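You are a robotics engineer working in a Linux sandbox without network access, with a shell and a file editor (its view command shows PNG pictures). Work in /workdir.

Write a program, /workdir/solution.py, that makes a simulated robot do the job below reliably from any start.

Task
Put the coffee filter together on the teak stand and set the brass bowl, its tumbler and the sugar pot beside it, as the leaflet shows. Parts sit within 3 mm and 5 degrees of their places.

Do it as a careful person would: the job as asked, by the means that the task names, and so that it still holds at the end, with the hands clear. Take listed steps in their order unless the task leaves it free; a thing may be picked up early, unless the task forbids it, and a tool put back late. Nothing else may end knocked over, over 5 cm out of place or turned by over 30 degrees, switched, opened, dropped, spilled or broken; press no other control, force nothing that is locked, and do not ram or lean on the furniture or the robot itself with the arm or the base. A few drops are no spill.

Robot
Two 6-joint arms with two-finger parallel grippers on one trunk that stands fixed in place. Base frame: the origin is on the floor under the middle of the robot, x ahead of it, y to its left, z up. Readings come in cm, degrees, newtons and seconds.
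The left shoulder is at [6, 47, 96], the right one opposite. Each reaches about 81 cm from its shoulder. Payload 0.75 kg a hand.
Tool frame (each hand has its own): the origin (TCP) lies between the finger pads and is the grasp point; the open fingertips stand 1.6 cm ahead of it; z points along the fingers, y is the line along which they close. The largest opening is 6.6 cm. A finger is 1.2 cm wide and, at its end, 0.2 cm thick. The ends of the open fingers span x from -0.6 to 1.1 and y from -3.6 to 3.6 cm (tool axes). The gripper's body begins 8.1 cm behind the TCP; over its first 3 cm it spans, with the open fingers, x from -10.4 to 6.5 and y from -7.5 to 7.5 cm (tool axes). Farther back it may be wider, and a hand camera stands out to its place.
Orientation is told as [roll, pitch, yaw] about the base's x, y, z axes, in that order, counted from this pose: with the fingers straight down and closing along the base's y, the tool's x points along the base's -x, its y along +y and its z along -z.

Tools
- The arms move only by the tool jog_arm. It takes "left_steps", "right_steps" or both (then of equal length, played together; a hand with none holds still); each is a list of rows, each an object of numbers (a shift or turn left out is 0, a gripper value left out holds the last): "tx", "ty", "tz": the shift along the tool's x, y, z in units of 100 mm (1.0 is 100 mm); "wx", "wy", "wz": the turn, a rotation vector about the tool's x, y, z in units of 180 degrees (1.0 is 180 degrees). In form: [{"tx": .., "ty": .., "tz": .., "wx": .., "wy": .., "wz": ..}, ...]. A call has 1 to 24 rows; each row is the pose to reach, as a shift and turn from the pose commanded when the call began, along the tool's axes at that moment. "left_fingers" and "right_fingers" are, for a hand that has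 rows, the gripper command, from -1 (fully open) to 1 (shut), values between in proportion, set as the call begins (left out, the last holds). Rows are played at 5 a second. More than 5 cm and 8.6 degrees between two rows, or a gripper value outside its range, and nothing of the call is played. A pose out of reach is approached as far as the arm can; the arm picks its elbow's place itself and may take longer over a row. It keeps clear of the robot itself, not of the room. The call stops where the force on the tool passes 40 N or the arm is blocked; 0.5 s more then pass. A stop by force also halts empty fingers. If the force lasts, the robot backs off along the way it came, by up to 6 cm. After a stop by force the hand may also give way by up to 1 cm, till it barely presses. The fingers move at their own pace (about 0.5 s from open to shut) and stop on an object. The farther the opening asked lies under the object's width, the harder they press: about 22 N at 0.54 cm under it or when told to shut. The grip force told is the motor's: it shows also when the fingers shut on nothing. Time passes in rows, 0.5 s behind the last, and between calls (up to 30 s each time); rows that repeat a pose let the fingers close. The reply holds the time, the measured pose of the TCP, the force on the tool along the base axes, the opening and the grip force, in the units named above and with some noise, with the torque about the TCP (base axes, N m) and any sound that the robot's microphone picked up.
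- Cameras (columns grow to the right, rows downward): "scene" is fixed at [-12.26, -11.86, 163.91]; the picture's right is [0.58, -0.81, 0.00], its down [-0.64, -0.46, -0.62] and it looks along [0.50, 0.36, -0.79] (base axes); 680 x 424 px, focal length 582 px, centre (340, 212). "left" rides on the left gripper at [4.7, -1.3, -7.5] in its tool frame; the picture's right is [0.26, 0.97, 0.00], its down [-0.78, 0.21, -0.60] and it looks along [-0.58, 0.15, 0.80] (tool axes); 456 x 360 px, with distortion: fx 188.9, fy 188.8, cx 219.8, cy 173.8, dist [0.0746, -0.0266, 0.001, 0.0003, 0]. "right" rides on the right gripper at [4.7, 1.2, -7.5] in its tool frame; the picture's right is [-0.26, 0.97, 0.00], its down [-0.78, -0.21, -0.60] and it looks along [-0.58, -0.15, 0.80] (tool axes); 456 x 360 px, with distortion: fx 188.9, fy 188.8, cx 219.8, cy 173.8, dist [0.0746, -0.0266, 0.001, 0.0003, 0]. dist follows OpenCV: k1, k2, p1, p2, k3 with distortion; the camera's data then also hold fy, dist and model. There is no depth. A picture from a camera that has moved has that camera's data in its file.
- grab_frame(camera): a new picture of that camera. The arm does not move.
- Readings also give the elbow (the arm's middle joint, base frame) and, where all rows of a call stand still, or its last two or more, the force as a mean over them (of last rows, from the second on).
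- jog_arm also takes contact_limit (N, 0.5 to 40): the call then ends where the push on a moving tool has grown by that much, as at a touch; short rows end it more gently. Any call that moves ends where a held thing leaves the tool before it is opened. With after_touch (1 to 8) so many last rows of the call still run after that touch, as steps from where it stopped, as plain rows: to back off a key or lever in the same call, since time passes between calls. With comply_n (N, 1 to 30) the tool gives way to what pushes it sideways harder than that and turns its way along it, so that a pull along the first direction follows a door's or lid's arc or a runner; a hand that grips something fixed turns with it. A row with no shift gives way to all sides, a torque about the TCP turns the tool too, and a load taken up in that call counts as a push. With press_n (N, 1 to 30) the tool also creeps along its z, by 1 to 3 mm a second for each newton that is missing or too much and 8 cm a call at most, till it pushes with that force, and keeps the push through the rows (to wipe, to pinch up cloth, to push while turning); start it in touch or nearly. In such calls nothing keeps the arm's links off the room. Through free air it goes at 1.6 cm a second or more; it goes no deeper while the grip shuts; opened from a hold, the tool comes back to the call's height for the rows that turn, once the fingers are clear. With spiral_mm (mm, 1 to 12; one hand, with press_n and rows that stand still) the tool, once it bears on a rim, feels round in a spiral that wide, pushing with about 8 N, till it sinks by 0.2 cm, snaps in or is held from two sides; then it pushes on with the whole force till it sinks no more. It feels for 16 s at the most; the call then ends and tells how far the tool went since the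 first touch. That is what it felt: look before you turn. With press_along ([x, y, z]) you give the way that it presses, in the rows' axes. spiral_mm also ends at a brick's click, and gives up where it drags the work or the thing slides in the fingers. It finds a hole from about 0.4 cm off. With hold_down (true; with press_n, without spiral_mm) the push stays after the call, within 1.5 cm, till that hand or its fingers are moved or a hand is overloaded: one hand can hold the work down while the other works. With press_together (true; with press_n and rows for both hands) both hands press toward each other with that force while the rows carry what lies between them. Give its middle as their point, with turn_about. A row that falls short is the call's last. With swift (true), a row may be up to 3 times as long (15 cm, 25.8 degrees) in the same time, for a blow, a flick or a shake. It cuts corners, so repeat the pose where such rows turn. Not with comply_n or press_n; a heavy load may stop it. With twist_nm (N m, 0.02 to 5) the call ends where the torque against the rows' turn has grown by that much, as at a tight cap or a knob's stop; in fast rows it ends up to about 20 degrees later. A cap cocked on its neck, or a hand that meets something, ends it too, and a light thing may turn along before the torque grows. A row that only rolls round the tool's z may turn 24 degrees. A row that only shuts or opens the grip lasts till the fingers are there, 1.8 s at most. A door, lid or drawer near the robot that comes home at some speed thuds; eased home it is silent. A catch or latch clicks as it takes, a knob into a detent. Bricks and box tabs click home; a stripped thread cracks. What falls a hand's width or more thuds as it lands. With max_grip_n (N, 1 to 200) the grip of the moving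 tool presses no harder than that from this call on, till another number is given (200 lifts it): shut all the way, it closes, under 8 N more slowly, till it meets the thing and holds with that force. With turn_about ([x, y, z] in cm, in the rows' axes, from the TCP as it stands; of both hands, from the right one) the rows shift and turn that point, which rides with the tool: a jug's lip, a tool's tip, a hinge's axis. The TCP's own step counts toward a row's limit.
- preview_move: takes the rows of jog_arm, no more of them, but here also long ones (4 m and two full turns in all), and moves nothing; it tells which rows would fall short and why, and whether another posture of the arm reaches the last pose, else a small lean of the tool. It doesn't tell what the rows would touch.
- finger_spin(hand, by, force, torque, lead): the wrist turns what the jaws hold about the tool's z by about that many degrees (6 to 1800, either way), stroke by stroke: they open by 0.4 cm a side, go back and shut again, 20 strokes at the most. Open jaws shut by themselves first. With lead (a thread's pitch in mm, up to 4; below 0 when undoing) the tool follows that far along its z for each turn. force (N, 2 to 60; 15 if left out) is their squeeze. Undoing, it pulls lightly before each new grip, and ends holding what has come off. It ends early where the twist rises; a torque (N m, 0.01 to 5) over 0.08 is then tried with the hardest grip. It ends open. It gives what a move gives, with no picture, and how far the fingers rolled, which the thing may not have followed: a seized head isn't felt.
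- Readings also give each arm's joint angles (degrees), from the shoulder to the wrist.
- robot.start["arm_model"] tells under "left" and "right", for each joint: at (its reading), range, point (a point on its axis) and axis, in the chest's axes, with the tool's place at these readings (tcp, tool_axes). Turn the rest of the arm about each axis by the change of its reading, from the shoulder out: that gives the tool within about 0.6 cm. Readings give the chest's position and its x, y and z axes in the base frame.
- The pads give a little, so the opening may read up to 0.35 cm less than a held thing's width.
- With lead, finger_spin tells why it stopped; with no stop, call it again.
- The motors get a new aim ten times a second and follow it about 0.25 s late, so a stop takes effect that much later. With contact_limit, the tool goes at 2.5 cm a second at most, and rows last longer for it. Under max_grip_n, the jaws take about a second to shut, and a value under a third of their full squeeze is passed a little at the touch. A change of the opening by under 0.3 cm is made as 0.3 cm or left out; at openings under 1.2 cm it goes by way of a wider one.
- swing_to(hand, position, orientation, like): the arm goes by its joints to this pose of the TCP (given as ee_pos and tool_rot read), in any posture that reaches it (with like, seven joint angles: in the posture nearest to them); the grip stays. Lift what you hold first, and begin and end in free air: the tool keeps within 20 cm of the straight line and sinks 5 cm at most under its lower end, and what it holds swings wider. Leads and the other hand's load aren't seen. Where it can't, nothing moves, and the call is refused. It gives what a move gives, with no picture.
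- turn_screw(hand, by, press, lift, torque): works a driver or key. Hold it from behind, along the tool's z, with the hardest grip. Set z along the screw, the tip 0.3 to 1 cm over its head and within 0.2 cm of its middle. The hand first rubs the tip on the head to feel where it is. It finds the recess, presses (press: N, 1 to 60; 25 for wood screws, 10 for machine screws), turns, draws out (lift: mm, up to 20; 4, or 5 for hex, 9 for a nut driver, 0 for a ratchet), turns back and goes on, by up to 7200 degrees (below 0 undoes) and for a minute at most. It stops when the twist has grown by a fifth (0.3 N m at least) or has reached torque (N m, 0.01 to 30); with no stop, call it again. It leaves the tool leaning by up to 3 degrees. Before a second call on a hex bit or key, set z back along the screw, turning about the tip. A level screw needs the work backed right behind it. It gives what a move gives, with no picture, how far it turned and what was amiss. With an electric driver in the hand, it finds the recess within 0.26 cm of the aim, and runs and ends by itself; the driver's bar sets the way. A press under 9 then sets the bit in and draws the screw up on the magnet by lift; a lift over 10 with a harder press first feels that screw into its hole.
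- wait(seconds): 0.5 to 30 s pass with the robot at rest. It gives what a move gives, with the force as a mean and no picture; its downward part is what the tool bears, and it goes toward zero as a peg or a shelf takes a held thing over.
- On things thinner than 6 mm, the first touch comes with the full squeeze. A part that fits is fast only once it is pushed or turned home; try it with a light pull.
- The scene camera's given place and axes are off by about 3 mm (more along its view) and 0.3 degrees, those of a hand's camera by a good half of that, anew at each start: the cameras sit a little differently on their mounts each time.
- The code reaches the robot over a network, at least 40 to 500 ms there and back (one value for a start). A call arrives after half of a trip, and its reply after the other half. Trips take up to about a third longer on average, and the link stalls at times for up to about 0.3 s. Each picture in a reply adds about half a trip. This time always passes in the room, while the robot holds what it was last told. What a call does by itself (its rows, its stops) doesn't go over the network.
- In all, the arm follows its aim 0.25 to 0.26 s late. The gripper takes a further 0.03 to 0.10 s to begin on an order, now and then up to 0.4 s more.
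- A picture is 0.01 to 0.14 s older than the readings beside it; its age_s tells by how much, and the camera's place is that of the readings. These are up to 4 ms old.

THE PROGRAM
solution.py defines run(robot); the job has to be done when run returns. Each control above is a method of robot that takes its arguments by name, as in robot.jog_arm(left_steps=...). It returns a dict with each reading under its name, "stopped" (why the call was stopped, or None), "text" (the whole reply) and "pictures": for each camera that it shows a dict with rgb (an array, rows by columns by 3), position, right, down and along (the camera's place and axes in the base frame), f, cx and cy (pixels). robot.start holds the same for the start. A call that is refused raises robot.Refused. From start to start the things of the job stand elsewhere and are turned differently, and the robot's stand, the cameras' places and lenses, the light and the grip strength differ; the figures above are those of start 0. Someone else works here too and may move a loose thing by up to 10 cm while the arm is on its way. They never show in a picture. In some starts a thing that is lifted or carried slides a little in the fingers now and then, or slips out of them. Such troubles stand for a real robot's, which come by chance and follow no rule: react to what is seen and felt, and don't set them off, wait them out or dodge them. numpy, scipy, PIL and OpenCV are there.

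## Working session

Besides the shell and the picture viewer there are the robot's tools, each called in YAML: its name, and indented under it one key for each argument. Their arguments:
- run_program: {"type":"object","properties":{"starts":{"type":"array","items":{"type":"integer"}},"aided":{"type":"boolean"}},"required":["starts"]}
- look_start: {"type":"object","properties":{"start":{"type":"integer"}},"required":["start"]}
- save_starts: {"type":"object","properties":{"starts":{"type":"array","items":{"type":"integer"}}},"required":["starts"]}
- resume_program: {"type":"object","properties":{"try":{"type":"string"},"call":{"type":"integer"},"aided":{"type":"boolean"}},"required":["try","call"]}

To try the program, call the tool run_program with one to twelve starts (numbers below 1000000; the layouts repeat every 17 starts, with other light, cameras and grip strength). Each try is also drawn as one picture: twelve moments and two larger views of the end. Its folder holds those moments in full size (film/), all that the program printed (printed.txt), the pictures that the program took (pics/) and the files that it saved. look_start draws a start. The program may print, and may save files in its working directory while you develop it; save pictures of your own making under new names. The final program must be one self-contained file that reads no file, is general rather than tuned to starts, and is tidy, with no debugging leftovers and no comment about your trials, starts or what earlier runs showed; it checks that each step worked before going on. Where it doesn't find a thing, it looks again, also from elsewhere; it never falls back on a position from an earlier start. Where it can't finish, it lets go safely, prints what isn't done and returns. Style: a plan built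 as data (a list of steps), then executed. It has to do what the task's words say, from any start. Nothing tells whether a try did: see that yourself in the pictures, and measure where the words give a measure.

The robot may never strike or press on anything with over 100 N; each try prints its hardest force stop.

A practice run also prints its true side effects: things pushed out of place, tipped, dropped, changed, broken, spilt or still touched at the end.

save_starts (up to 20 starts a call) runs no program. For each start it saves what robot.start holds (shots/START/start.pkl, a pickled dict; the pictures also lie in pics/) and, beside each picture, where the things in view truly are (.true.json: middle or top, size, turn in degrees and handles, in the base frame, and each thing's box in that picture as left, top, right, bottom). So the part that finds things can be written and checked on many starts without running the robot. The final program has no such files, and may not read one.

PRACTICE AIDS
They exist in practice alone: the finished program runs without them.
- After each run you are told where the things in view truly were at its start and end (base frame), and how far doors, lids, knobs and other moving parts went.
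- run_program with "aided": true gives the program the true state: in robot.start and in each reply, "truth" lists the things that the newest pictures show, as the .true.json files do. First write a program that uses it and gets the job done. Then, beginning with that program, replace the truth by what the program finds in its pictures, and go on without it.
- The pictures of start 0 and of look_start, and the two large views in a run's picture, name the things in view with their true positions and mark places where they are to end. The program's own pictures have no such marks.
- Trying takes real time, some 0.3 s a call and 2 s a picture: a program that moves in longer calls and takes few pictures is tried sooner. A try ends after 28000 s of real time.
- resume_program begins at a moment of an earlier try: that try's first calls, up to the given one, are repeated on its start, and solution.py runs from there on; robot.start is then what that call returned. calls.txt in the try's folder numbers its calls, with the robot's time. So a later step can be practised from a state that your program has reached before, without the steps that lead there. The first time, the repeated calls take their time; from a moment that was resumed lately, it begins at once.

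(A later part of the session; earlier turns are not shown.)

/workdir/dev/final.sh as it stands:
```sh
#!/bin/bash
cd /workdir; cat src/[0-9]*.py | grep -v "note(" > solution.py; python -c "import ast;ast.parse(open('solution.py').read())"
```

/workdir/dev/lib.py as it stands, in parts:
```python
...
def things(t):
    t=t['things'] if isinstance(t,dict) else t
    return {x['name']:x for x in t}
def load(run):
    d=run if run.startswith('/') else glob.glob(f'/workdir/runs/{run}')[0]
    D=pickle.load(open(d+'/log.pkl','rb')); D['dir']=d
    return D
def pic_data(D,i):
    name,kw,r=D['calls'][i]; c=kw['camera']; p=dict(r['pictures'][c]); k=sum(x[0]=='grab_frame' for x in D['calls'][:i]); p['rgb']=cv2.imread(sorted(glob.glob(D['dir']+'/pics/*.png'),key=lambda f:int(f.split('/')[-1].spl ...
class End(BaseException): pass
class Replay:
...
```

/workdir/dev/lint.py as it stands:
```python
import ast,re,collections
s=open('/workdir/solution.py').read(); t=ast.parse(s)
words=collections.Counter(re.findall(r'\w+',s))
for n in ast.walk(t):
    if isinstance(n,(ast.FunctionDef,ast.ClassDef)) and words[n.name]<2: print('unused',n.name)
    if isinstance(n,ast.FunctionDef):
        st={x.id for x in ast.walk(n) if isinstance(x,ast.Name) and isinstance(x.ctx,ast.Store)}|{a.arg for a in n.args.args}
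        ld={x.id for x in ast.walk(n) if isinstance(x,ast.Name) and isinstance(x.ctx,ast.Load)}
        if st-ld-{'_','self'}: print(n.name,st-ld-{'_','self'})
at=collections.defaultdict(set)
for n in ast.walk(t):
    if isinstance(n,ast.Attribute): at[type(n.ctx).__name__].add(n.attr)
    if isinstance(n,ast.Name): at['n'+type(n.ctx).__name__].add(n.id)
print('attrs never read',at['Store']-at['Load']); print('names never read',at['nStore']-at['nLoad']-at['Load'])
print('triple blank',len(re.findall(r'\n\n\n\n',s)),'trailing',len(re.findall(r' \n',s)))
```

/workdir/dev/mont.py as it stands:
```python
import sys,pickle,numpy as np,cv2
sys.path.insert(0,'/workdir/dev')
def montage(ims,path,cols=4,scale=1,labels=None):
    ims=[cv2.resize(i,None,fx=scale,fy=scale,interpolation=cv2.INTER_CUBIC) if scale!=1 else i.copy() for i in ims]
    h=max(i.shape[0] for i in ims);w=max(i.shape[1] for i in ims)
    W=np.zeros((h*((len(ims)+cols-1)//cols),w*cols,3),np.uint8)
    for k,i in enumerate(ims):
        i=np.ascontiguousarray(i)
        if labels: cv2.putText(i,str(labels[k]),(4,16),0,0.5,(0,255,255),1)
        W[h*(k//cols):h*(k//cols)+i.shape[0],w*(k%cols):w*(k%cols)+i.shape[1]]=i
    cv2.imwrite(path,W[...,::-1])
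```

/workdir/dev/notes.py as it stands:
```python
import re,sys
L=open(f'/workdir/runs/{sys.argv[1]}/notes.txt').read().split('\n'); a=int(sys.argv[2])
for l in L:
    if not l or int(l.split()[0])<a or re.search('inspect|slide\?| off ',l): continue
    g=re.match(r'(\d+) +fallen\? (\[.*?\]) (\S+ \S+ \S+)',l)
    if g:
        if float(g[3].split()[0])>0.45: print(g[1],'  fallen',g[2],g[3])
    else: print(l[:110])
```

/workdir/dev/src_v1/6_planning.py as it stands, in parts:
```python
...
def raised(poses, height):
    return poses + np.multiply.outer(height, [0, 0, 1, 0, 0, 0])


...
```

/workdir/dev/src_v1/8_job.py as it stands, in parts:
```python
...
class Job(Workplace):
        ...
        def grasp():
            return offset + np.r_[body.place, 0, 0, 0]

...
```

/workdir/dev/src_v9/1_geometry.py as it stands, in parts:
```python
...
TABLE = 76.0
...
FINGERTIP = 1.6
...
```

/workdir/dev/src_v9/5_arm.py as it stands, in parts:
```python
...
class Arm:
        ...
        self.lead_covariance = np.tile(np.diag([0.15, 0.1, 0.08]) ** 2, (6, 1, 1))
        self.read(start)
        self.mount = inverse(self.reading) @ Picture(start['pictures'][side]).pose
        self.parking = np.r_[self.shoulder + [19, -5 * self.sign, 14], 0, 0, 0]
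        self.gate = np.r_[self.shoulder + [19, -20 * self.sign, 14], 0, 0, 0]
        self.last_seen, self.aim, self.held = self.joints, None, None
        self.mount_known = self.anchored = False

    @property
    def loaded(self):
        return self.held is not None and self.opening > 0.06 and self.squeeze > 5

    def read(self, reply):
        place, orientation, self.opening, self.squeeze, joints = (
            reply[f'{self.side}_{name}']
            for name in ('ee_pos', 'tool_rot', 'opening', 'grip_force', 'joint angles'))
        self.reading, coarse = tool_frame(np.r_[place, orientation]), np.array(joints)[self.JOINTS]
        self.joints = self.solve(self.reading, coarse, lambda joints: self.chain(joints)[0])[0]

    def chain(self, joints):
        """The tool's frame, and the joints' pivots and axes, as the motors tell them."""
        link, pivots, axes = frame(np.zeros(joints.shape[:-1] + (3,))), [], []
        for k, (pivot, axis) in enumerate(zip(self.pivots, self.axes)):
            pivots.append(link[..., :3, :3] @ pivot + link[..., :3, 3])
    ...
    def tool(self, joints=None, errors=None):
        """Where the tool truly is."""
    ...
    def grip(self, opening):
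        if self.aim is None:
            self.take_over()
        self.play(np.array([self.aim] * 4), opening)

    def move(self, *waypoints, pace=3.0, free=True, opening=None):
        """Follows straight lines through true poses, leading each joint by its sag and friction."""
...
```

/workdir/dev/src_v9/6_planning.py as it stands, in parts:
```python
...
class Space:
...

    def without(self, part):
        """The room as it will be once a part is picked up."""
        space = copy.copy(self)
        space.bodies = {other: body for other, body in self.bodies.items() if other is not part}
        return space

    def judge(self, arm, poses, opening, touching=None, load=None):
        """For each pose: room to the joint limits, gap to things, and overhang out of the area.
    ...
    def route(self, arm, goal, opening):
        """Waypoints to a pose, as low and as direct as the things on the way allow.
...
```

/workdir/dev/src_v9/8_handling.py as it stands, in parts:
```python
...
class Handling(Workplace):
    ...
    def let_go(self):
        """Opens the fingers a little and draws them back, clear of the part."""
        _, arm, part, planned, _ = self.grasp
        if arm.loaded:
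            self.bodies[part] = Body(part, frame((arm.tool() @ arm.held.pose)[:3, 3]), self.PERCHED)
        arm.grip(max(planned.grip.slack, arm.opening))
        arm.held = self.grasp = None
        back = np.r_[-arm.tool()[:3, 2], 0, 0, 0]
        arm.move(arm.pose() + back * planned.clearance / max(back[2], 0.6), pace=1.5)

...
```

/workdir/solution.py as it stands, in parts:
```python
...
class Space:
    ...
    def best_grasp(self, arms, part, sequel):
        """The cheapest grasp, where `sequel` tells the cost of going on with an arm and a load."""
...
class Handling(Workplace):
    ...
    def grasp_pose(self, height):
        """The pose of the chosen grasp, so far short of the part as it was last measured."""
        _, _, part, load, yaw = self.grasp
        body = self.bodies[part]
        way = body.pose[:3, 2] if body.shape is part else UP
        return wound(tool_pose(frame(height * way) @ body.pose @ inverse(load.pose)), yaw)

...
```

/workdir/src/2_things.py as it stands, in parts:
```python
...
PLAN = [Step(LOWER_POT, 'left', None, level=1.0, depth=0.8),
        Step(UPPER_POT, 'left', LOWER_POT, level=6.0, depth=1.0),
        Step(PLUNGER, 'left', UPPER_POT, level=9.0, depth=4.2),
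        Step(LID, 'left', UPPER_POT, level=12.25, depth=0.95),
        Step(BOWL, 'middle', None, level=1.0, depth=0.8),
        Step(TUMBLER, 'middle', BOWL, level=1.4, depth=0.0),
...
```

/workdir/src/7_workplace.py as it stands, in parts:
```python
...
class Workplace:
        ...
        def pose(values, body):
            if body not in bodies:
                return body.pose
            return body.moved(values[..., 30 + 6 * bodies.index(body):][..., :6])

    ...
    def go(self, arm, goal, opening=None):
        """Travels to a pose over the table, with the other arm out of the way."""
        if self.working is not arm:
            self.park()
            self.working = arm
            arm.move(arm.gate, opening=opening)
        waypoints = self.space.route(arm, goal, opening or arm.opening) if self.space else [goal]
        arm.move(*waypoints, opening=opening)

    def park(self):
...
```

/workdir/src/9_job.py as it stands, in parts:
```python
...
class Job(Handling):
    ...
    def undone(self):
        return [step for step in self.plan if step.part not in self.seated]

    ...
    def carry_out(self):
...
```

```bash
cd /workdir && python - <<'E'
def sub(path,old,new):
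    s=open(path).read(); assert s.count(old)==1,(path,old[:50],s.count(old)); open(path,'w').write(s.replace(old,new))
sub('src/8_handling.py','''        """Opens the fingers a little and draws them back, clear of the part."""
''','''        """Opens the fingers a little and draws them back, clear of the part.

        Fingers that have shut on nothing stay shut, as they may be in the mouth of a pot.
        """
''')
sub('src/8_handling.py','''        arm.grip(max(planned.grip.slack, arm.opening))
''','''        if not arm.shut:
            arm.grip(max(planned.grip.slack, arm.opening))
''')
sub('src/5_arm.py','''    @property
    def loaded(self):
        return self.held is not None and self.opening > 0.06 and self.squeeze > 5
''','''    @property
    def shut(self):
        return self.opening < 0.06

    @property
    def loaded(self):
        return self.held is not None and not self.shut and self.squeeze > 5
''')
sub('src/7_workplace.py','''        """Travels to a pose over the table, with the other arm out of the way."""
''','''        """Travels to a pose over the table, with the other arm out of the way.

        Where the hand will stick out of the working area it goes slowly, and if it meets
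        something there, the area is taken to be smaller.
        """
''')
sub('src/7_workplace.py','''        waypoints = self.space.route(arm, goal, opening or arm.opening) if self.space else [goal]
        arm.move(*waypoints, opening=opening)
''','''        waypoints, cramped = [goal], False
        if self.space:
            waypoints = self.space.route(arm, goal, opening or arm.opening)
            cramped = self.space.judge(arm, goal, opening or arm.opening)[2] > 1
        try:
            arm.move(*waypoints, pace=1.0 if cramped else 3.0, opening=opening)
        except Trouble:
            if cramped:
                self.space.narrow(0.6)
            raise
''')
sub('src/6_planning.py','''    def without(self, part):
''','''    def narrow(self, margin):
        self.back, self.left = self.back - margin, self.left - margin

    def without(self, part):
''')
E
grep -n "opening" runs/041_start262/notes.txt | head -2
cat > dev/ix.py <<'E'
from lib import *
import collections
c=collections.Counter()
for d in glob.glob('/workdir/runs/0[34]*'):
    try: D=load(d)
    except Exception: continue
    for n,k,r in D['calls']:
        for s in('left','right'):
            if r.get(s+'_opening',9)<.45: c[r[s+'_opening']]+=1
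print(sorted(c.items()))
E
python dev/ix.py; cat dev/rp.py
```

```text
[(0.0, 125), (0.13, 10), (0.42, 21), (0.43, 38), (0.44, 108)]
"""python rp.py RUN [-o] [-n] [call[:x0,y0,x1,y1] ...]: replays a run (its own code with -o), prints notes with call numbers (-n), overlays of the measure() at those calls"""
import sys
from lib import *
import lib
args=[a for a in sys.argv[1:] if a[0]!='-']
R=Replay(args[0]); want={int(a.split(':')[0]):a.partition(':')[2] for a in args[1:]}
if '-o' in sys.argv:
    ns={'__name__':'x'}; exec(open(R.D['dir']+'/solution.py').read().split('import pickle as _pk')[0],ns)
    _s=ns['EdgeFit'].solve
    def keep(self,values,cov,*a):
        out=_s(self,values,cov,*a); self.v0,self.c0,self.out=values,cov,out; return out
    ns['EdgeFit'].solve=keep
else: ns=vars(lib)
def note(*items):
    if '-n' in sys.argv: print(R.i,*(np.round(i,2) if isinstance(i,(float,np.ndarray)) else i for i in items))
ns['note']=note
W=ns['Workplace']; _m=W.measure; ims=[]; labels=[]
def measure(self,arm,picture,*a,**k):
    shift=self.shift_stand; pend=[]
    keep=[(b,b.pose) for b in (arm.held,self.stand,*self.bodies.values()) if b]
    fits=_m(self,arm,picture,*a,**k)
    if R.i in want:
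        now=[(b,b.pose) for b,_ in keep]
        for b,p in keep: b.pose=p
        im=overlay(fits,3)
        for b,p in now: b.pose=p
        if want[R.i]:
            x0,y0,x1,y1=(3*int(v) for v in want[R.i].split(',')); im=im[y0:y1,x0:x1]
        s=min(684/im.shape[1],540/im.shape[0]); im=cv2.resize(im,None,fx=s,fy=s,interpolation=cv2.INTER_AREA)
        o=np.zeros((540,684,3),'uint8'); o[:im.shape[0],:im.shape[1]]=im; ims.append(o); labels.append(str(R.i))
        t=R.D['calls'][R.i-1][2].get('truth')
        if t and '-t' in sys.argv: print({k:(v['centre'],v['tilt']) for k,v in things(t).items() if k in NAMES.values() or 'stand' in k})
    if want and R.i>=max(want): raise End('done')
    return fits
W.measure=measure
try: ns['run'](R)
except End as e: print(e)
if ims: montage(ims,'/workdir/pics/rp.png',cols=min(2,len(ims)),labels=labels)
```

```bash
cd /workdir && cat > dev/iy.py <<'E'
"""replays 041_start229 up to the first awkward grasp and plans it with narrower areas"""
from lib import *
import lib
R=Replay('041_start229'); ns={'__name__':'x'}; src=open(R.D['dir']+'/solution.py').read()
exec(src.split('import pickle as _pk')[0],ns); ns['note']=lambda *a:None; ns['told']=lambda *a:''; ns['print']=lambda *a:None
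exec(src.split('import pickle as _pk')[1].split("'wb'))",1)[1],ns)
H=ns['Handling']; rf=H.reach_for
def reach_for(self,part,sequel,may_make_room=True):
    if R.i>70:
        for k in range(4):
            sp=self.space.without(part); g=self.space.best_grasp(self.arms,part,partial(sp.best_spot,self.bodies[part].place)); self.grasp=g
            p=self.grasp_pose(0); print(k,round(g.cost,1),p,[round(float(x),2) for x in self.space.judge(g.arm,p,6.6,self.bodies[part].place)],self.space.judge(g.arm,self.grasp_pose(6),6.6)[2],flush=True)
            self.space.left-=.6; self.space.back-=.6
        raise End('done')
    return rf(self,part,sequel,may_make_room)
H.reach_for=reach_for
class Tap:
    Refused=R.Refused; start=R.start
    @property
    def calls(s): return R.D['calls'][:R.i]
    def __getattr__(s,n): return getattr(R,n)
try: ns['_run'](Tap())
except End as e: print(R.i,e)
E
export OMP_NUM_THREADS=1 OPENBLAS_NUM_THREADS=1; python dev/iy.py
```

```text
0 29.5 [  49.29   33.49   78.79   -7.6    11.41 -150.12] [35.82, 1.24, 1.88] 1.8780839136941772
1 37.8 [  49.29   33.49   78.79   -7.6    11.41 -150.12] [35.82, 1.24, 2.48] 2.478083913694179
2 46.1 [  49.29   33.49   78.79   -7.6    11.41 -150.12] [35.82, 1.24, 3.08] 3.07808391369418
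3 57.0 [  49.29   33.49   78.79   -7.6    11.41 -150.12] [35.82, 1.24, 3.68] 3.6780839136941816
76 done
```

```bash
cd /workdir && python - <<'E'
def sub(path,old,new):
    s=open(path).read(); assert s.count(old)==1,(path,old[:50],s.count(old)); open(path,'w').write(s.replace(old,new))
sub('src/7_workplace.py','''        Where the hand will stick out of the working area it goes slowly, and if it meets
        something there, the area is taken to be smaller.
''','''        It goes slowly if the hand will stick out of the working area, where it may meet something.
''')
sub('src/7_workplace.py','''        try:
            arm.move(*waypoints, pace=1.0 if cramped else 3.0, opening=opening)
        except Trouble:
            if cramped:
                self.space.narrow(0.6)
            raise
''','''        arm.move(*waypoints, pace=1.0 if cramped else 3.0, opening=opening)
''')
sub('src/6_planning.py','''    def narrow(self, margin):
        self.back, self.left = self.back - margin, self.left - margin

''','')
E
cat > dev/x7.py <<'E'

class _Slip(Job):
    """Practice only: lets each part slide out onto the table under the fingers, which then shut."""
    def bring(self,arm,choose,rise):
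        part=self.grasp.part
        if part in self.todo and self.grasp.load.shape is part and part is self.undone()[0].part:
            self.todo.remove(part); load=arm.held
            tip=(arm.tool()@[0,0,FINGERTIP,1])[2]
            arm.move(raised(arm.pose(),TABLE+part.height+self.rng.uniform(.1,.6)-tip),pace=1)
            with suppress(Trouble): arm.grip(min(6.6,arm.opening+.9))
            with suppress(Trouble): arm.grip(0)
            if load.grip.kind=='outside':
                with suppress(Trouble): arm.move(raised(arm.pose(),-.9),pace=1)
            print('SLIP',len(self.robot.calls),part.name,arm.opening)
        return super().bring(arm,choose,rise)
def _run(robot):
    job=_Slip(robot,PLAN); job.rng=np.random.default_rng(int(robot.start['pictures']['scene']['rgb'].sum()))
    job.todo=[s.part for s in PLAN]
    job.carry_out()
E
dev/build.sh dev/logger.py dev/x7.py
```

```text
(no output)
```

run_program:
  starts: [262,229,241]
  aided: true

```text
start 262: the program ran to its end; ended at 1445 s after 640 calls; force stops 0; side effects: none; picture: runs/042_start262/film.png
truly, at the start (base frame, cm): empty lower pot middle [43.3, 22.5, 79.0], turned -170.0 degrees; upper coffee pot middle [34.0, 20.8, 79.6], turned -90.0 degrees; coffee plunger middle [33.0, 13.3, 78.0], turned -4.0 degrees; filter lid middle [33.6, 3.7, 77.3], turned -83.0 degrees; brass bowl middle [45.7, -18.2, 78.0], turned -93.0 degrees; brass tumbler middle [34.5, -7.3, 79.7], turned -82.0 degrees; sugar pot middle [32.7, -15.9, 78.1], turned 88.0 degrees; cucumber round middle [35.8, -29.3, 77.5], turned 52.0 degrees; tomato round middle [43.2, -33.0, 77.6], turned 134.0 degrees; tomato ketchup bottle flip lid middle [57.5, 5.0, 96.0], turned to -0.0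 degrees (shut 0.0, open 150.0); teak coffee stand middle [45.5, 2.3, 76.9], turned -90.0 degrees; cucumber round middle [35.8, -36.8, 77.5], turned 115.0 degrees; small steel dip bowl middle [56.2, -15.0, 77.8], turned 90.0 degrees; tomato ketchup bottle middle [57.5, 5.0, 85.8], turned 82.0 degrees; pale wooden board middle [39.5, -40.5, 76.6], turned -90.0 degrees; tomato round middle [43.2, -40.5, 77.6], turned 6.0 degrees
truly, at the end (base frame, cm): empty lower pot middle [45.3, 12.0, 80.0], turned 146.0 degrees; upper coffee pot middle [45.2, 12.0, 85.6], turned -128.0 degrees; filter lid middle [45.3, 12.0, 89.6], turned 3.0 degrees; brass bowl middle [45.5, 2.3, 79.0], turned -57.0 degrees; brass tumbler middle [35.2, 3.7, 78.6], turned -105.0 degrees; sugar pot middle [32.7, -15.9, 78.1], turned 88.0 degrees; leaflet middle [39.4, 48.5, 89.3], turned -90.0 degrees; cucumber round middle [35.8, -44.2, 77.5], turned -11.0 degrees; cucumber round middle [35.8, -36.8, 77.5], turned 115.0 degrees; cucumber round middle [35.8, -51.8, 77.5], turned 139.0 degrees; pale wooden board middle [39.5, -40.5, 76.6], turned -90.0 degrees; cucumber round middle [35.8, -29.3, 77.5], turned 52.0 degrees; tomato round middle [43.2, -40.5, 77.6], turned 6.0 degrees; tomato round middle [43.2, -33.0, 77.6], turned 134.0 degrees
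truly, parts that move: tomato ketchup bottle flip lid turns from 0 (shut) to 150 (open) degrees: -0 at the start, -0 to -0 on the way, -0 at the end; dial turns from 0 (shut) to 355 (open) degrees: 0 at the start, 0 to 0 on the way, 0 at the end; lunch box lid turns from 0 (shut) to 105 (open) degrees: -0 at the start, -0 to -0 on the way, -0 at the end
SLIP 32 lower pot 5.59
SLIP 86 upper pot 5.59
SLIP 129 plunger 0.0
Setback: the plunger has slipped out
SLIP 199 lid 0.0
Setback: the lid has slipped out
SLIP 272 brass bowl 0.0
Setback: the brass bowl has slipped out
Setback: the brass tumbler is not where it was
SLIP 369 brass tumbler 0.68
Setback: the right arm was stopped: stopped in row 7 (right hand): the held thing left the tool; the commanded pose is now the measured one
Setback: the brass tumbler is not where it was
Setback: the brass tumbler is not where it was
Setback: the brass tumbler is not where it was
Setback: the fingers did not close on the brass tumbler
Setback: the fingers did not close on the brass tumbler
Setback: the fingers did not close on the brass tumbler
Not done: brass tumbler, sugar pot

start 229: the program ran to its end; ended at 843 s after 495 calls; force stops 0; side effects: none; picture: runs/042_start229/film.png
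truly, at the start (base frame, cm): empty lower pot middle [47.1, 31.8, 79.0], turned -94.0 degrees; upper coffee pot middle [34.0, 30.8, 79.6], turned -90.0 degrees; coffee plunger middle [30.5, 22.8, 78.0], turned -33.0 degrees; filter lid middle [33.4, 11.4, 77.3], turned -71.0 degrees; brass bowl middle [45.0, -7.7, 78.0], turned -90.0 degrees; brass tumbler middle [33.8, 0.8, 79.7], turned -84.0 degrees; sugar pot middle [34.7, -7.8, 78.1], turned -156.0 degrees; cucumber round middle [35.8, -19.3, 77.5], turned 52.0 degrees; tomato ketchup bottle flip lid middle [57.5, 15.0, 96.0], turned to -0.0 degrees (shut 0.0, open 150.0); tomato round middle [43.2, -23.0, 77.6], turned 134.0 degrees; cucumber round middle [35.8, -26.8, 77.5], turned 115.0 degrees; small steel dip bowl middle [56.2, -5.0, 77.8], turned 90.0 degrees; teak coffee stand middle [45.5, 12.3, 76.9], turned -90.0 degrees; dial middle [56.0, 28.0, 80.8], turned to 0.0 degrees (shut 0.0, open 355.0); leaflet middle [39.4, 58.5, 89.3], turned -90.0 degrees; tomato ketchup bottle middle [57.5, 15.0, 85.8], turned 82.0 degrees
truly, at the end (base frame, cm): empty lower pot middle [45.4, 21.9, 80.0], turned -134.0 degrees; upper coffee pot middle [45.4, 21.9, 85.6], turned -167.0 degrees; filter lid middle [45.4, 21.9, 89.6], turned -32.0 degrees; brass bowl middle [45.4, 12.3, 79.0], turned 1.0 degrees; brass tumbler middle [45.5, 12.4, 81.1], turned -94.0 degrees; sugar pot middle [45.4, 2.6, 79.1], turned -140.0 degrees; cucumber round middle [35.8, -41.8, 77.5], turned 139.0 degrees; leaflet middle [39.4, 58.5, 89.3], turned -90.0 degrees; cucumber round middle [35.8, -34.2, 77.5], turned -11.0 degrees; tomato round middle [43.2, -38.0, 77.6], turned -83.0 degrees; cucumber round middle [35.8, -26.8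, 77.5], turned 115.0 degrees; pale wooden board middle [39.5, -30.5, 76.6], turned -90.0 degrees; tomato round middle [43.2, -30.5, 77.6], turned 6.0 degrees; cucumber round middle [35.8, -19.3, 77.5], turned 52.0 degrees; tomato round middle [43.2, -23.0, 77.6], turned 134.0 degrees; tomato ketchup bottle flip lid middle [57.5, 15.0, 96.0], turned to -0.0 degrees (shut 0.0, open 150.0)
truly, parts that move: tomato ketchup bottle flip lid turns from 0 (shut) to 150 (open) degrees: -0 at the start, -0 to -0 on the way, -0 at the end; dial turns from 0 (shut) to 355 (open) degrees: 0 at the start, 0 to 0 on the way, 0 at the end; lunch box lid turns from 0 (shut) to 105 (open) degrees: -0 at the start, -0 to -0 on the way, -0 at the end
SLIP 34 lower pot 0.0
Setback: the lower pot has slipped out
SLIP 104 upper pot 0.0
Setback: the upper pot has slipped out
SLIP 174 plunger 0.0
Setback: the plunger has slipped out
Setback: the plunger is not where it was
SLIP 269 lid 0.0
Setback: the lid has slipped out
SLIP 338 brass bowl 0.7
SLIP 384 brass tumbler 0.62
SLIP 427 sugar pot 0.0
Setback: the sugar pot has slipped out
All parts are in their places.

start 241: the program ran to its end; ended at 1162 s after 525 calls; force stops 0; side effects: none; picture: runs/042_start241/film.png
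truly, at the start (base frame, cm): empty lower pot middle [50.2, 36.7, 79.0], turned -81.0 degrees; upper coffee pot middle [39.0, 35.8, 79.6], turned -90.0 degrees; coffee plunger middle [36.8, 25.9, 78.0], turned -170.0 degrees; filter lid middle [39.0, 18.1, 77.3], turned -90.0 degrees; brass bowl middle [50.0, -2.7, 78.0], turned -90.0 degrees; brass tumbler middle [37.0, 9.7, 79.7], turned -80.0 degrees; sugar pot middle [39.4, 0.4, 78.1], turned 96.0 degrees; cucumber round middle [40.8, -14.3, 77.5], turned 52.0 degrees; cucumber round middle [40.8, -21.8, 77.5], turned 115.0 degrees; tomato round middle [48.2, -18.0, 77.6], turned 134.0 degrees; tomato ketchup bottle flip lid middle [62.5, 20.0, 96.0], turned to -0.0 degrees (shut 0.0, open 150.0); pale wooden board middle [44.5, -25.5, 76.6], turned -90.0 degrees; tomato round middle [48.2, -25.5, 77.6], turned 6.0 degrees; teak coffee stand middle [50.5, 17.3, 76.9], turned -90.0 degrees; small steel dip bowl middle [61.2, 0.0, 77.8], turned 90.0 degrees; cucumber round middle [40.8, -29.2, 77.5], turned -11.0 degrees
truly, at the end (base frame, cm): empty lower pot middle [50.5, 26.9, 80.0], turned -116.0 degrees; upper coffee pot middle [50.5, 26.9, 85.6], turned -138.0 degrees; filter lid middle [50.6, 26.9, 89.6], turned -76.0 degrees; brass bowl middle [50.4, 17.3, 79.0], turned -1.0 degrees; brass tumbler middle [50.4, 17.2, 81.1], turned -114.0 degrees; sugar pot middle [50.4, 7.8, 79.1], turned 128.0 degrees; cucumber round middle [40.8, -36.8, 77.5], turned 139.0 degrees; leaflet middle [44.4, 63.5, 89.3], turned -90.0 degrees; tomato round middle [48.2, -33.0, 77.6], turned -83.0 degrees; cucumber round middle [40.8, -21.8, 77.5], turned 115.0 degrees; pale wooden board middle [44.5, -25.5, 76.6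], turned -90.0 degrees; tomato round middle [48.2, -25.5, 77.6], turned 6.0 degrees
truly, parts that move: tomato ketchup bottle flip lid turns from 0 (shut) to 150 (open) degrees: -0 at the start, -0 to -0 on the way, -0 at the end; dial turns from 0 (shut) to 355 (open) degrees: 0 at the start, 0 to 0 on the way, 0 at the end; lunch box lid turns from 0 (shut) to 105 (open) degrees: -0 at the start, -0 to -0 on the way, -0 at the end
SLIP 32 lower pot 0.0
Setback: the lower pot has slipped out
SLIP 99 upper pot 0.0
Setback: the upper pot has slipped out
SLIP 178 plunger 0.0
Setback: the plunger has slipped out
SLIP 246 lid 0.0
Setback: the lid has slipped out
Setback: the brass bowl is not where it was
SLIP 343 brass bowl 0.0
Setback: the brass bowl has slipped out
SLIP 417 brass tumbler 0.68
SLIP 457 sugar pot 0.0
Setback: the sugar pot has slipped out
All parts are in their places.
```

```bash
cd /workdir; python dev/notes.py 042_start262 366 2>/dev/null | cut -c1-200 | head -60; cat > dev/iz.py <<'E'
from lib import *
D=load(sys.argv[1]); last=None
for i,c in enumerate(D['calls'],1):
    t=things(c[2].get('truth') or []).get(sys.argv[2])
    if t and i>=int(sys.argv[3]) and (t['centre'],t['tilt'])!=last: last=(t['centre'],t['tilt']); print(i,c[0],t['centre'],t['tilt'],t['yaw'],t['foot_top_z'])
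E
python dev/iz.py 042_start262 'brass tumbler' 360 | head -50
```

```text
366 load brass 0.66/108 teak  0.61/41 [35.89  1.02 76.56] 6.03 [0.98 1.09 6.99] 0.49
371 SETBACK the right arm was stopped: stopped in row 7 (right hand): the held thing left the tool; the comman
413 survey 10 ['brass tumbler']
413   fallen [33.67  6.   76.  ] 0.48 t82 h104
413   fallen [35.67  1.33 76.  ] 0.48 t82 h104
413   fallen [37.    4.67 76.  ] 0.48 t82 h104
413   fallen [36.33  8.33 76.  ] 0.48 t82 h105
413   fallen [32.33  2.67 76.  ] 0.48 t82 h105
413 grasp brass tumbler 4.02 left 4.3 [ 34.82   4.46  78.68  -1.03  21.26 104.05]
416 sight brass tumbler 0.3831501 [35.95  0.08 78.2 ] 82.26 0.0
416 SETBACK the brass tumbler is not where it was
457 survey 10 ['brass tumbler']
457 grasp brass tumbler 4.01 left 4.3 [ 34.82   4.46  78.68  -1.03  21.26 104.05]
460 sight brass tumbler 0.3788915 [35.95  0.08 78.2 ] 82.26 0.0
460 SETBACK the brass tumbler is not where it was
465 grasp brass tumbler 0.32 right 7.3 [43.22 -0.21 86.63  4.77 -7.65  0.14]
471 sight brass tumbler 0.6045782 [42.92  1.73 78.77] 0.23 2.02
471 SETBACK the brass tumbler is not where it was
514 survey 10 ['brass tumbler']
514 grasp brass tumbler 0.37 right 7.3 [ 42.81  -0.76  84.6    6.22  -5.07 -10.03]
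520 sight brass tumbler 0.5481501 [42.96  1.67 78.29] 0.63 0.48
523 sight brass tumbler 0.524344 [43.06  1.75 77.68] 0.56 0.62
528 SETBACK the fingers did not close on the brass tumbler
570 survey 10 ['brass tumbler']
570 grasp brass tumbler 0.38 right 7.3 [ 42.56  -0.71  83.51   6.31  -4.53 -20.03]
576 sight brass tumbler 0.5869896 [43.07  1.91 77.93] 0.15 0.29
578 sight brass tumbler 0.5501301 [43.05  2.1  77.6 ] 0.46 0.38
582 SETBACK the fingers did not close on the brass tumbler
624 survey 10 ['brass tumbler']
624 grasp brass tumbler 0.45 right 7.3 [ 42.09  -0.23  83.42   6.45  -4.89 -30.04]
630 sight brass tumbler 0.58580935 [42.97  2.33 77.89] 0.21 0.38
632 sight brass tumbler 0.5847236 [43.03  2.45 77.56] 0.28 0.35
636 SETBACK the fingers did not close on the brass tumbler
360 grab_frame [36.1, 1.6, 79.7] 0 -78.0 [76.0, 83.4]
364 jog_arm [36.2, 1.7, 79.7] 0 -78.0 [76.0, 83.4]
365 jog_arm [36.1, 1.5, 80.2] 6 -78.0 [76.1, 84.3]
367 jog_arm [36.2, 1.6, 81.9] 6 -78.0 [77.8, 86.0]
368 jog_arm [36.2, 1.6, 79.9] 7 -78.0 [75.8, 84.0]
369 jog_arm [36.2, 1.7, 80.0] 9 -79.0 [75.8, 84.2]
370 jog_arm [35.2, 3.7, 78.6] 81 -105.0 [74.6, 82.6]
```

```bash
cd /workdir && dev/final.sh && rm -rf dev/src_v10 && cp -r src dev/src_v10 && cp solution.py dev/final_v10.py && cat > dev/ja.py <<'E'
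from lib import *
D=load('042_start262'); ims=[]
for i in (415,459):
    p=pic_data(D,i); ims.append(cv2.resize(((p['rgb']/255.)**.7*255).astype('uint8'),None,fx=1.6,fy=1.6,interpolation=cv2.INTER_CUBIC))
cv2.imwrite('/workdir/pics/crop.png',np.hstack(ims)[...,::-1])
E
python dev/ja.py; grep -h "sight brass tumbler" runs/0[23]*/notes.txt | awk '$(NF-1)>60' | head; grep -h "fallen" runs/042_start262/notes.txt | tail -18 | head -8 | cut -c1-160
```

```text
612 sight brass tumbler teak  0.66/193 brass 0.57/137 [36.17  8.61 78.1 ] 87.19 0.18
614 sight brass tumbler teak  0.68/193 brass 0.58/135 [36.21  8.64 78.04] 85.68 0.08
668 sight brass tumbler teak  0.70/190 brass 0.56/138 [36.2   8.68 78.03] 85.42 0.25
670 sight brass tumbler teak  0.68/194 brass 0.57/137 [36.2   8.66 78.09] 86.31 0.06
716 sight brass tumbler teak  0.68/190 brass 0.57/137 [36.18  8.77 78.07] 85.34 0.24
719 sight brass tumbler teak  0.69/194 brass 0.55/137 [36.19  8.81 78.11] 86.25 0.06
766 sight brass tumbler teak  0.69/192 brass 0.58/137 [36.19  8.82 78.09] 85.47 0.21
768 sight brass tumbler teak  0.66/194 brass 0.56/135 [36.23  8.82 78.05] 85.55 0.06
408 sight brass tumbler teak  0.68/125 brass 0.57/113 [37.81 -2.49 77.98] 80.93 0.24
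411 sight brass tumbler teak  0.63/126 brass 0.55/115 [37.79 -2.49 78.  ] 80.83 0.03
570   fallen? [45.05  2.14 77.4 ] 0.38 t83 h-2 | 0.33 t77 h38 | 0.32 t79 h-47 | 0.31 t80 h126
570   fallen? [33.67  6.   76.  ] 0.30 t82 h105 | 0.30 t82 h104 | 0.30 t82 h104 | 0.25 t80 h-124
570   fallen? [35.33  1.33 76.  ] 0.30 t82 h104 | 0.30 t82 h105 | 0.26 t15 h137 | 0.26 t82 h-149
570   fallen? [50.33  3.67 76.  ] 0.42 t80 h-171 | 0.42 t80 h167 | 0.42 t78 h-155 | 0.31 t82 h-111
570   fallen? [50.   -0.33 77.8 ] 0.33 t24 h8 | 0.32 t79 h-20 | 0.32 t82 h164 | 0.32 t80 h-20
570   fallen? [48.    6.67 77.8 ] 0.30 t82 h60 | 0.29 t81 h-32 | 0.28 t82 h104 | 0.28 t82 h136
570   fallen? [37.    4.67 76.  ] 0.30 t82 h104 | 0.27 t81 h-150 | 0.27 t83 h-162 | 0.25 t29 h-153
570   fallen? [36.33  8.33 76.  ] 0.26 t80 h-129 | 0.26 t79 h-1 | 0.25 t82 h-91 | 0.24 t49 h-5
```

View /workdir/pics/crop.png

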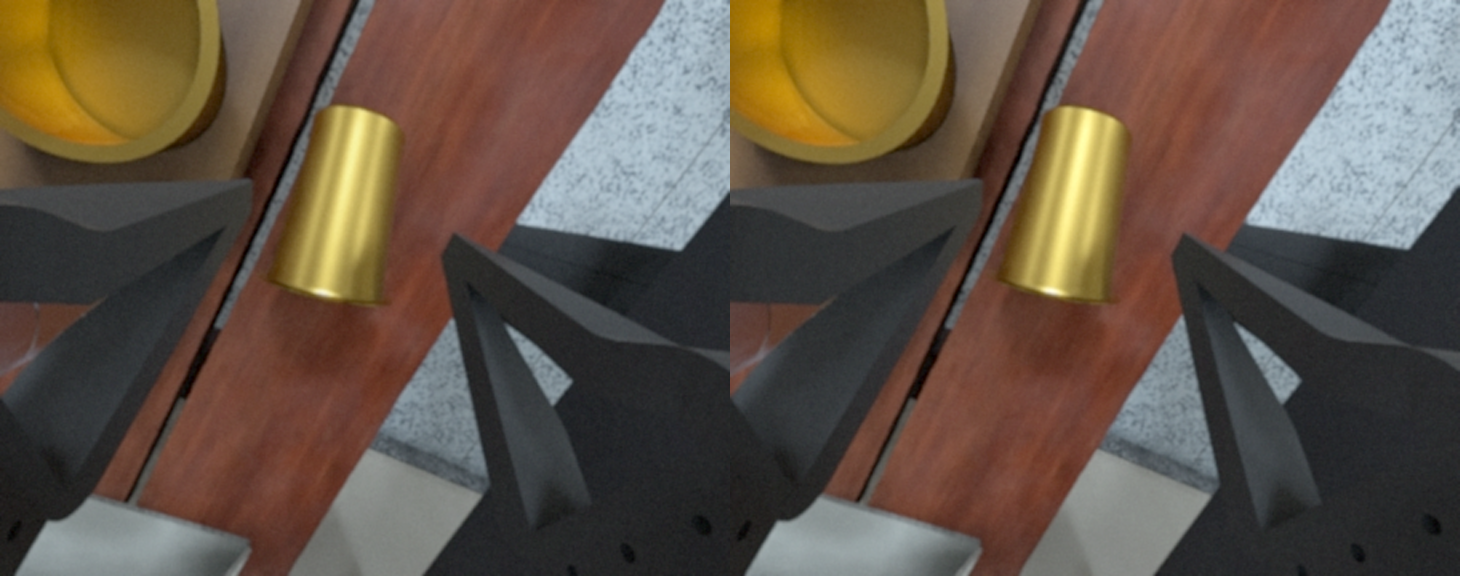

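```bash
cd /workdir && grep -H " sight " runs/0[234]*/notes.txt | awk '$(NF-1)>60' | sed -E 's#runs/##; s#/notes.txt##; s/teak +[0-9.]+\/[0-9]+ //' | cut -c1-100 | awk '{k=substr($1,1,12)$3; if(c[k]++<3) print}' | head -60; grep -n "0\.4\b\|0\.42\|faintest" src/*.py | cut -c1-140
```

```text
022_start0:80 sight lower pot lower 0.56/111 [51.62 35.24 78.6 ] 89.35 0.42
022_start0:82 sight lower pot lower 0.56/110 [51.5  35.24 78.64] 89.99 0.13
022_start0:130 sight lower pot lower 0.62/110 [51.82 34.62 78.67] 90.83 0.11
022_start0:132 sight lower pot lower 0.56/110 [51.75 34.61 78.63] 90.9 0.08
022_start0:257 sight upper pot upper 0.71/118 [43.4  34.72 78.79] 90.31 0.1
022_start0:260 sight upper pot upper 0.65/126 [43.4  34.68 78.79] 90.63 0.04
022_start0:612 sight brass tumbler brass 0.57/137 [36.17  8.61 78.1 ] 87.19 0.18
022_start0:614 sight brass tumbler brass 0.58/135 [36.21  8.64 78.04] 85.68 0.08
022_start0:668 sight brass tumbler brass 0.56/138 [36.2   8.68 78.03] 85.42 0.25
022_start0:716 sight brass tumbler brass 0.57/137 [36.18  8.77 78.07] 85.34 0.24
022_start0:719 sight brass tumbler brass 0.55/137 [36.19  8.81 78.11] 86.25 0.06
022_start0:766 sight brass tumbler brass 0.58/137 [36.19  8.82 78.09] 85.47 0.21
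022_start14:76 sight lower pot lower 0.57/60 [49.68 10.16 80.71] 98.2 0.1
022_start14:78 sight lower pot lower 0.54/68 [49.65 10.18 80.71] 98.06 0.04
022_start14:127 sight lower pot lower 0.37/76 [ 40.89 -28.24  78.66] 89.95 0.0
022_start4:104 sight upper pot upper 0.62/165 [36.95 18.47 78.97] 90.79 0.04
022_start4:106 sight upper pot upper 0.63/164 [36.94 18.47 78.99] 90.84 0.02
022_start4:408 sight brass tumbler brass 0.57/113 [37.81 -2.49 77.98] 80.93 0.24
022_start4:411 sight brass tumbler brass 0.55/115 [37.79 -2.49 78.  ] 80.83 0.03
022_start4:464 sight brass tumbler brass 0.64/117 [37.76 -2.51 78.02] 81.09 0.25
022_start4:519 sight brass tumbler brass 0.59/113 [37.69 -2.55 78.01] 80.91 0.24
022_start4:521 sight brass tumbler brass 0.56/117 [37.66 -2.53 78.05] 80.92 0.06
022_start8:82 sight lower pot lower 0.68/70 [47.39 23.17 80.54] 97.95 0.21
022_start8:84 sight lower pot lower 0.69/79 [47.62 23.24 80.63] 98.61 0.25
025_start6:47 sight lower pot lower 0.59/110 [47.35  7.46 80.42] 90.27 0.15
025_start6:49 sight lower pot lower 0.55/110 [47.45  7.49 80.39] 91.22 0.11
025_start6:75 sight lower pot lower 0.71/86 [47.49 26.52 78.61] 88.65 0.28
025_start6:77 sight lower pot lower 0.65/103 [47.6  26.67 78.62] 90.54 0.18
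025_start8:56 sight lower pot lower 0.71/85 [44.27 35.92 78.87] 90.84 0.17
025_start8:58 sight lower pot lower 0.70/86 [44.25 35.93 78.92] 91.06 0.06
025_start8:85 sight lower pot lower 0.59/86 [45.31 37.46 78.56] 89.59 0.16
025_start8:87 sight lower pot lower 0.57/86 [45.26 37.45 78.53] 89.03 0.05
026_start0:52 sight lower pot lower 0.54/110 [52.11 23.6  80.53] 91.43 0.56
026_start0:54 sight lower pot lower 0.54/110 [52.12 23.59 80.56] 91.32 0.03
026_start14:49 sight lower pot lower 0.54/110 [46.8   2.91 79.57] 79.48 1.62
026_start2:93 sight upper pot upper 0.65/129 [52.9  11.48 80.7 ] 90.22 0.26
026_start2:95 sight upper pot upper 0.63/127 [52.9  11.48 80.72] 90.34 0.03
026_start9:48 sight lower pot lower 0.49/111 [48.59 19.79 80.47] 91.48 0.46
026_start9:50 sight lower pot lower 0.45/110 [48.58 19.8  80.45] 91.28 0.02
027_start1:112 sight upper pot upper 0.46/129 [38.55 38.14 78.35] 87.04 0.28
027_start1:115 sight upper pot upper 0.51/122 [38.51 37.71 78.79] 90.48 0.62
027_start11:171 sight upper pot upper 0.62/115 [50.94 19.48 78.79] 89.59 0.13
027_start11:174 sight upper pot upper 0.61/114 [50.97 19.5  78.76] 89.58 0.04
027_start4:190 sight plunger plung 0.26/65 [46.61 11.77 87.2 ] 117.23 0.0
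027_start4:232 sight plunger plung 0.28/61 [46.62 11.8  87.22] 117.49 0.0
027_start4:273 sight plunger plung 0.22/115 [49.77 26.93 77.88] 116.95 0.0
027_start4:313 sight plunger plung 0.28/116 [49.77 26.93 77.88] 116.95 0.0
027_start4:353 sight plunger plung 0.23/116 [49.77 26.93 77.88] 116.95 0.0
027_start8:152 sight plunger plung 0.32/79 [44.34 23.18 87.23] 118.32 0.0
027_start8:194 sight plunger plung 0.26/76 [44.25 23.29 87.37] 118.18 0.0
027_start8:236 sight plunger plung 0.24/74 [44.25 23.29 87.37] 118.18 0.0
027_start8:278 sight plunger plung 0.30/78 [44.25 23.29 87.37] 118.18 0.0
027_start9:184 sight plunger plung 0.43/106 [37.14 22.65 78.42] 117.86 0.2
027_start9:186 sight plunger plung 0.47/104 [37.15 22.64 78.31] 118.1 0.11
034_start222:78 sight lower pot 0.68399996 [49.7  34.82 78.56] 88.76 0.48
034_start222:80 sight lower pot 0.6415164 [49.71 34.8  78.61] 89.07 0.05
034_start222:468 sight brass tumbler 0.32397884 [58.75 20.9  77.53] 77.78 0.0
034_start229:210 sight plunger 0.29797852 [36.02 -7.55 78.3 ] 118.39 0.0
034_start229:258 sight plunger 0.29408857 [36.02 -7.55 78.3 ] 118.39 0.0
034_start229:305 sight plunger 0.27451533 [36.02 -7.55 78.3 ] 118.39 0.0
src/2_things.py:6:    Even in poor light it matches by at least `faintest` where it truly is.
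src/2_things.py:8:    faintest = 0.4
src/2_things.py:19:    name, faintest = 'teak stand', 0.3
src/2_things.py:38:    PLAY = {'outside': [0.25, 0.04, 0.25, 0.4, 2, 0.4], 'knob': [0.2, 0.05, 0.2, 1.2, 2, 1.2],
src/2_things.py:49:        return -min(0.4, self.width / 2) < opening - self.width < 0.4
src/3_vision.py:64:        return self.count > 30 and self.match < self.shape.faintest
src/3_vision.py:133:        trust = (here >= np.maximum(np.maximum(before, after), 0.15)) * here / (here + 0.4)
src/4_search.py:22:        grey = ramp(np.abs(warmth + 0.07), 0.4, 0.25)
src/4_search.py:26:            'brass': ramp(warmth, 0.6, 0.78) * ramp(hue, 0.3, 0.42),
src/4_search.py:27:            'steel': grey * ramp(light, 0.2, 0.4),
src/4_search.py:28:            'dark': ramp(light, 0.4, 0.2) * ramp(warmth, 0.6, 0.4),
src/4_search.py:86:        score -= 0.3 * view.mean(colour, (distance > radius + 0.4) & (distance < radius + 1.2))
src/4_search.py:88:        knob = TopView(picture, level + part.height - 0.4)
src/4_search.py:89:        score += 0.4 * (knob.mean(knob.colours['dark'], distance < 0.7)
src/5_arm.py:123:        errors, noise = self.errors, np.diag(np.repeat([0.2, 0.4], 3) ** 2)
src/5_arm.py:211:            self.move(raised(target, level), pace=0.4, free=False)
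src/6_planning.py:12:FINGER = np.array([[0.3, 0.1, 1.2, 0.5], [0.3, 0.4, -0.2, 0.75], [0.4, 0.8, -1.8, 1.1],
src/6_planning.py:13:                   [0.4, 1.1, -3.5, 1.5], [0.7, 1.4, -5.8, 2.1]])
src/6_planning.py:22:        contact += side * lip * unit(axes[:, 1] * [1, 1, 0]) - [0.4 * grip.depth * axes[0, 2], 0, 0]
src/6_planning.py:172:                needed = (gaps + 0.4 * length(poses[:, None, :2] - ends[:, :2])).min(1).clip(max=2)
src/7_workplace.py:11:    STANDING = [0.4, 0.4, 0.02, 0, 0, 0]
src/7_workplace.py:14:    LYING = [0.4, 0.4, 0.1, 2, 2, 5]
src/7_workplace.py:68:            if fit.match > 0.4:
src/7_workplace.py:84:        if match < 0.42:
src/7_workplace.py:86:        if match < 0.42 or length(body.place - expected) > 1:
src/7_workplace.py:132:        pitches, shares = np.mgrid[10:-50:-10, 1:0.4:-0.1].T.reshape(-1, 2).T
src/8_handling.py:82:            picture, best = self.snap(arm), 0.4
```

```bash
cd /workdir && ls && cat dev/final.sh && dev/final.sh; python dev/lint.py; awk 'length>100' solution.py; wc -l solution.py; diff solution.py dev/final_v10.py && echo same; grep -n "0\.4\b\|0\.42\|0\.45" src/7_workplace.py
```

```text
dev
pics
runs
shots
solution.py
src
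start0
#!/bin/bash
cd /workdir; cat src/[0-9]*.py | grep -v "note(" > solution.py; python -c "import ast;ast.parse(open('solution.py').read())"
unused run
edges {'eye', 'held'}
hides {'eye', 'margin'}
edges {'eye', 'held'}
leans {'grip'}
edges {'held'}
edges {'eye', 'held'}
attrs never read set()
names never read {'_'}
triple blank 0 trailing 0
1776 solution.py
same
11:    STANDING = [0.4, 0.4, 0.02, 0, 0, 0]
14:    LYING = [0.4, 0.4, 0.1, 2, 2, 5]
32:            if fit.match > 0.45:
68:            if fit.match > 0.4:
84:        if match < 0.42:
86:        if match < 0.42 or length(body.place - expected) > 1:
132:        pitches, shares = np.mgrid[10:-50:-10, 1:0.4:-0.1].T.reshape(-1, 2).T
255:        best, toppled = (0.45, None), part.toppled
```

```bash
cd /workdir && sed -n 40,125p src/7_workplace.py
```

```text
    def measure(self, arm, picture, parts=()):
        """Fits the load, the stand and the parts, which corrects the arm too; returns the fits."""
        bodies = [body for body in (arm.held, self.stand) if body]
        bodies += [self.bodies[part] for part in parts]
        spreads = np.concatenate([body.spread for body in bodies])
        values = np.r_[arm.errors, np.zeros(len(spreads))]
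        covariance = block_diag(arm.covariance, np.diag(spreads ** 2))

        def pose(values, body):
            if body not in bodies:
                return body.pose
            return body.moved(values[..., 30 + 6 * bodies.index(body):][..., :6])

        def view(values, body):
            if body is arm.held:
                return inverse(arm.camera_on_tool(values[..., :30])) @ pose(values, body)
            seen = inverse(arm.camera(values[..., :30]))
            if body.shape in self.seated:
                seen = seen @ pose(values, self.stand) @ inverse(self.stand.pose)
            return seen @ pose(values, body)

        fits = {}
        for body in bodies:
            blockers = [(other.shape, view(values, other))
                        for other in (arm.held, *self.bodies.values()) if other not in (None, body)]
            fit = fits[body.shape] = EdgeFit(picture, body.shape, partial(view, body=body),
                                             blockers, body if body is arm.held else None)
            result = fit.solve(values, covariance)
            if fit.match > 0.4:
                values, covariance = result
        arm.errors, arm.covariance = values[:30], covariance[:30, :30]
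        picture.pose = arm.camera(arm.errors)
        for body in bodies:
            if body is not self.stand:
                body.pose = pose(values, body)
        self.shift_stand(pose(values, self.stand))
        return fits

    def sight(self, arm, part):
        """Measures a part that should lie under the hand."""
        body = self.bodies[part]
        expected = body.place
        match = self.measure(arm, self.snap(arm), [part])[body.shape].match
        note('sight', part.name, match, body.place, tilt_of(body.pose), length(body.place - expected))
        if match < 0.42:
            self.mistakes.append(body)
        if match < 0.42 or length(body.place - expected) > 1:
            raise Trouble(f'the {part.name} is not where it was')

    def shift_stand(self, pose):
        for part in self.seated:
            self.bodies[part].pose = pose @ inverse(self.stand.pose) @ self.bodies[part].pose
        self.stand.pose = pose

    def draw_back(self, arm):
        """Brings the hand from wherever it starts to its parking place, keeping it high."""
        outward = arm.pose()[:2] - arm.shoulder[:2]
        near = arm.parking.copy()
        near[:2] = arm.shoulder[:2] + 22 * unit(outward)
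        near[5] = bearing(outward) / 2
        arm.move(near, arm.parking, opening=WIDE_OPEN)

    def go(self, arm, goal, opening=None):
        """Travels to a pose over the table, with the other arm out of the way.

        It goes slowly if the hand will stick out of the working area, where it may meet something.
        """
        if self.working is not arm:
            self.park()
            self.working = arm
            arm.move(arm.gate, opening=opening)
        waypoints, cramped = [goal], False
        if self.space:
            waypoints = self.space.route(arm, goal, opening or arm.opening)
            cramped = self.space.judge(arm, goal, opening or arm.opening)[2] > 1
        arm.move(*waypoints, pace=1.0 if cramped else 3.0, opening=opening)

    def park(self):
        arm = self.working
        if arm:
            self.go(arm, arm.gate)
            arm.move(arm.parking)
            self.working = None

    def arm_for(self, place):
        """The arm at work if it has the place well within reach, or else the nearer one."""
```

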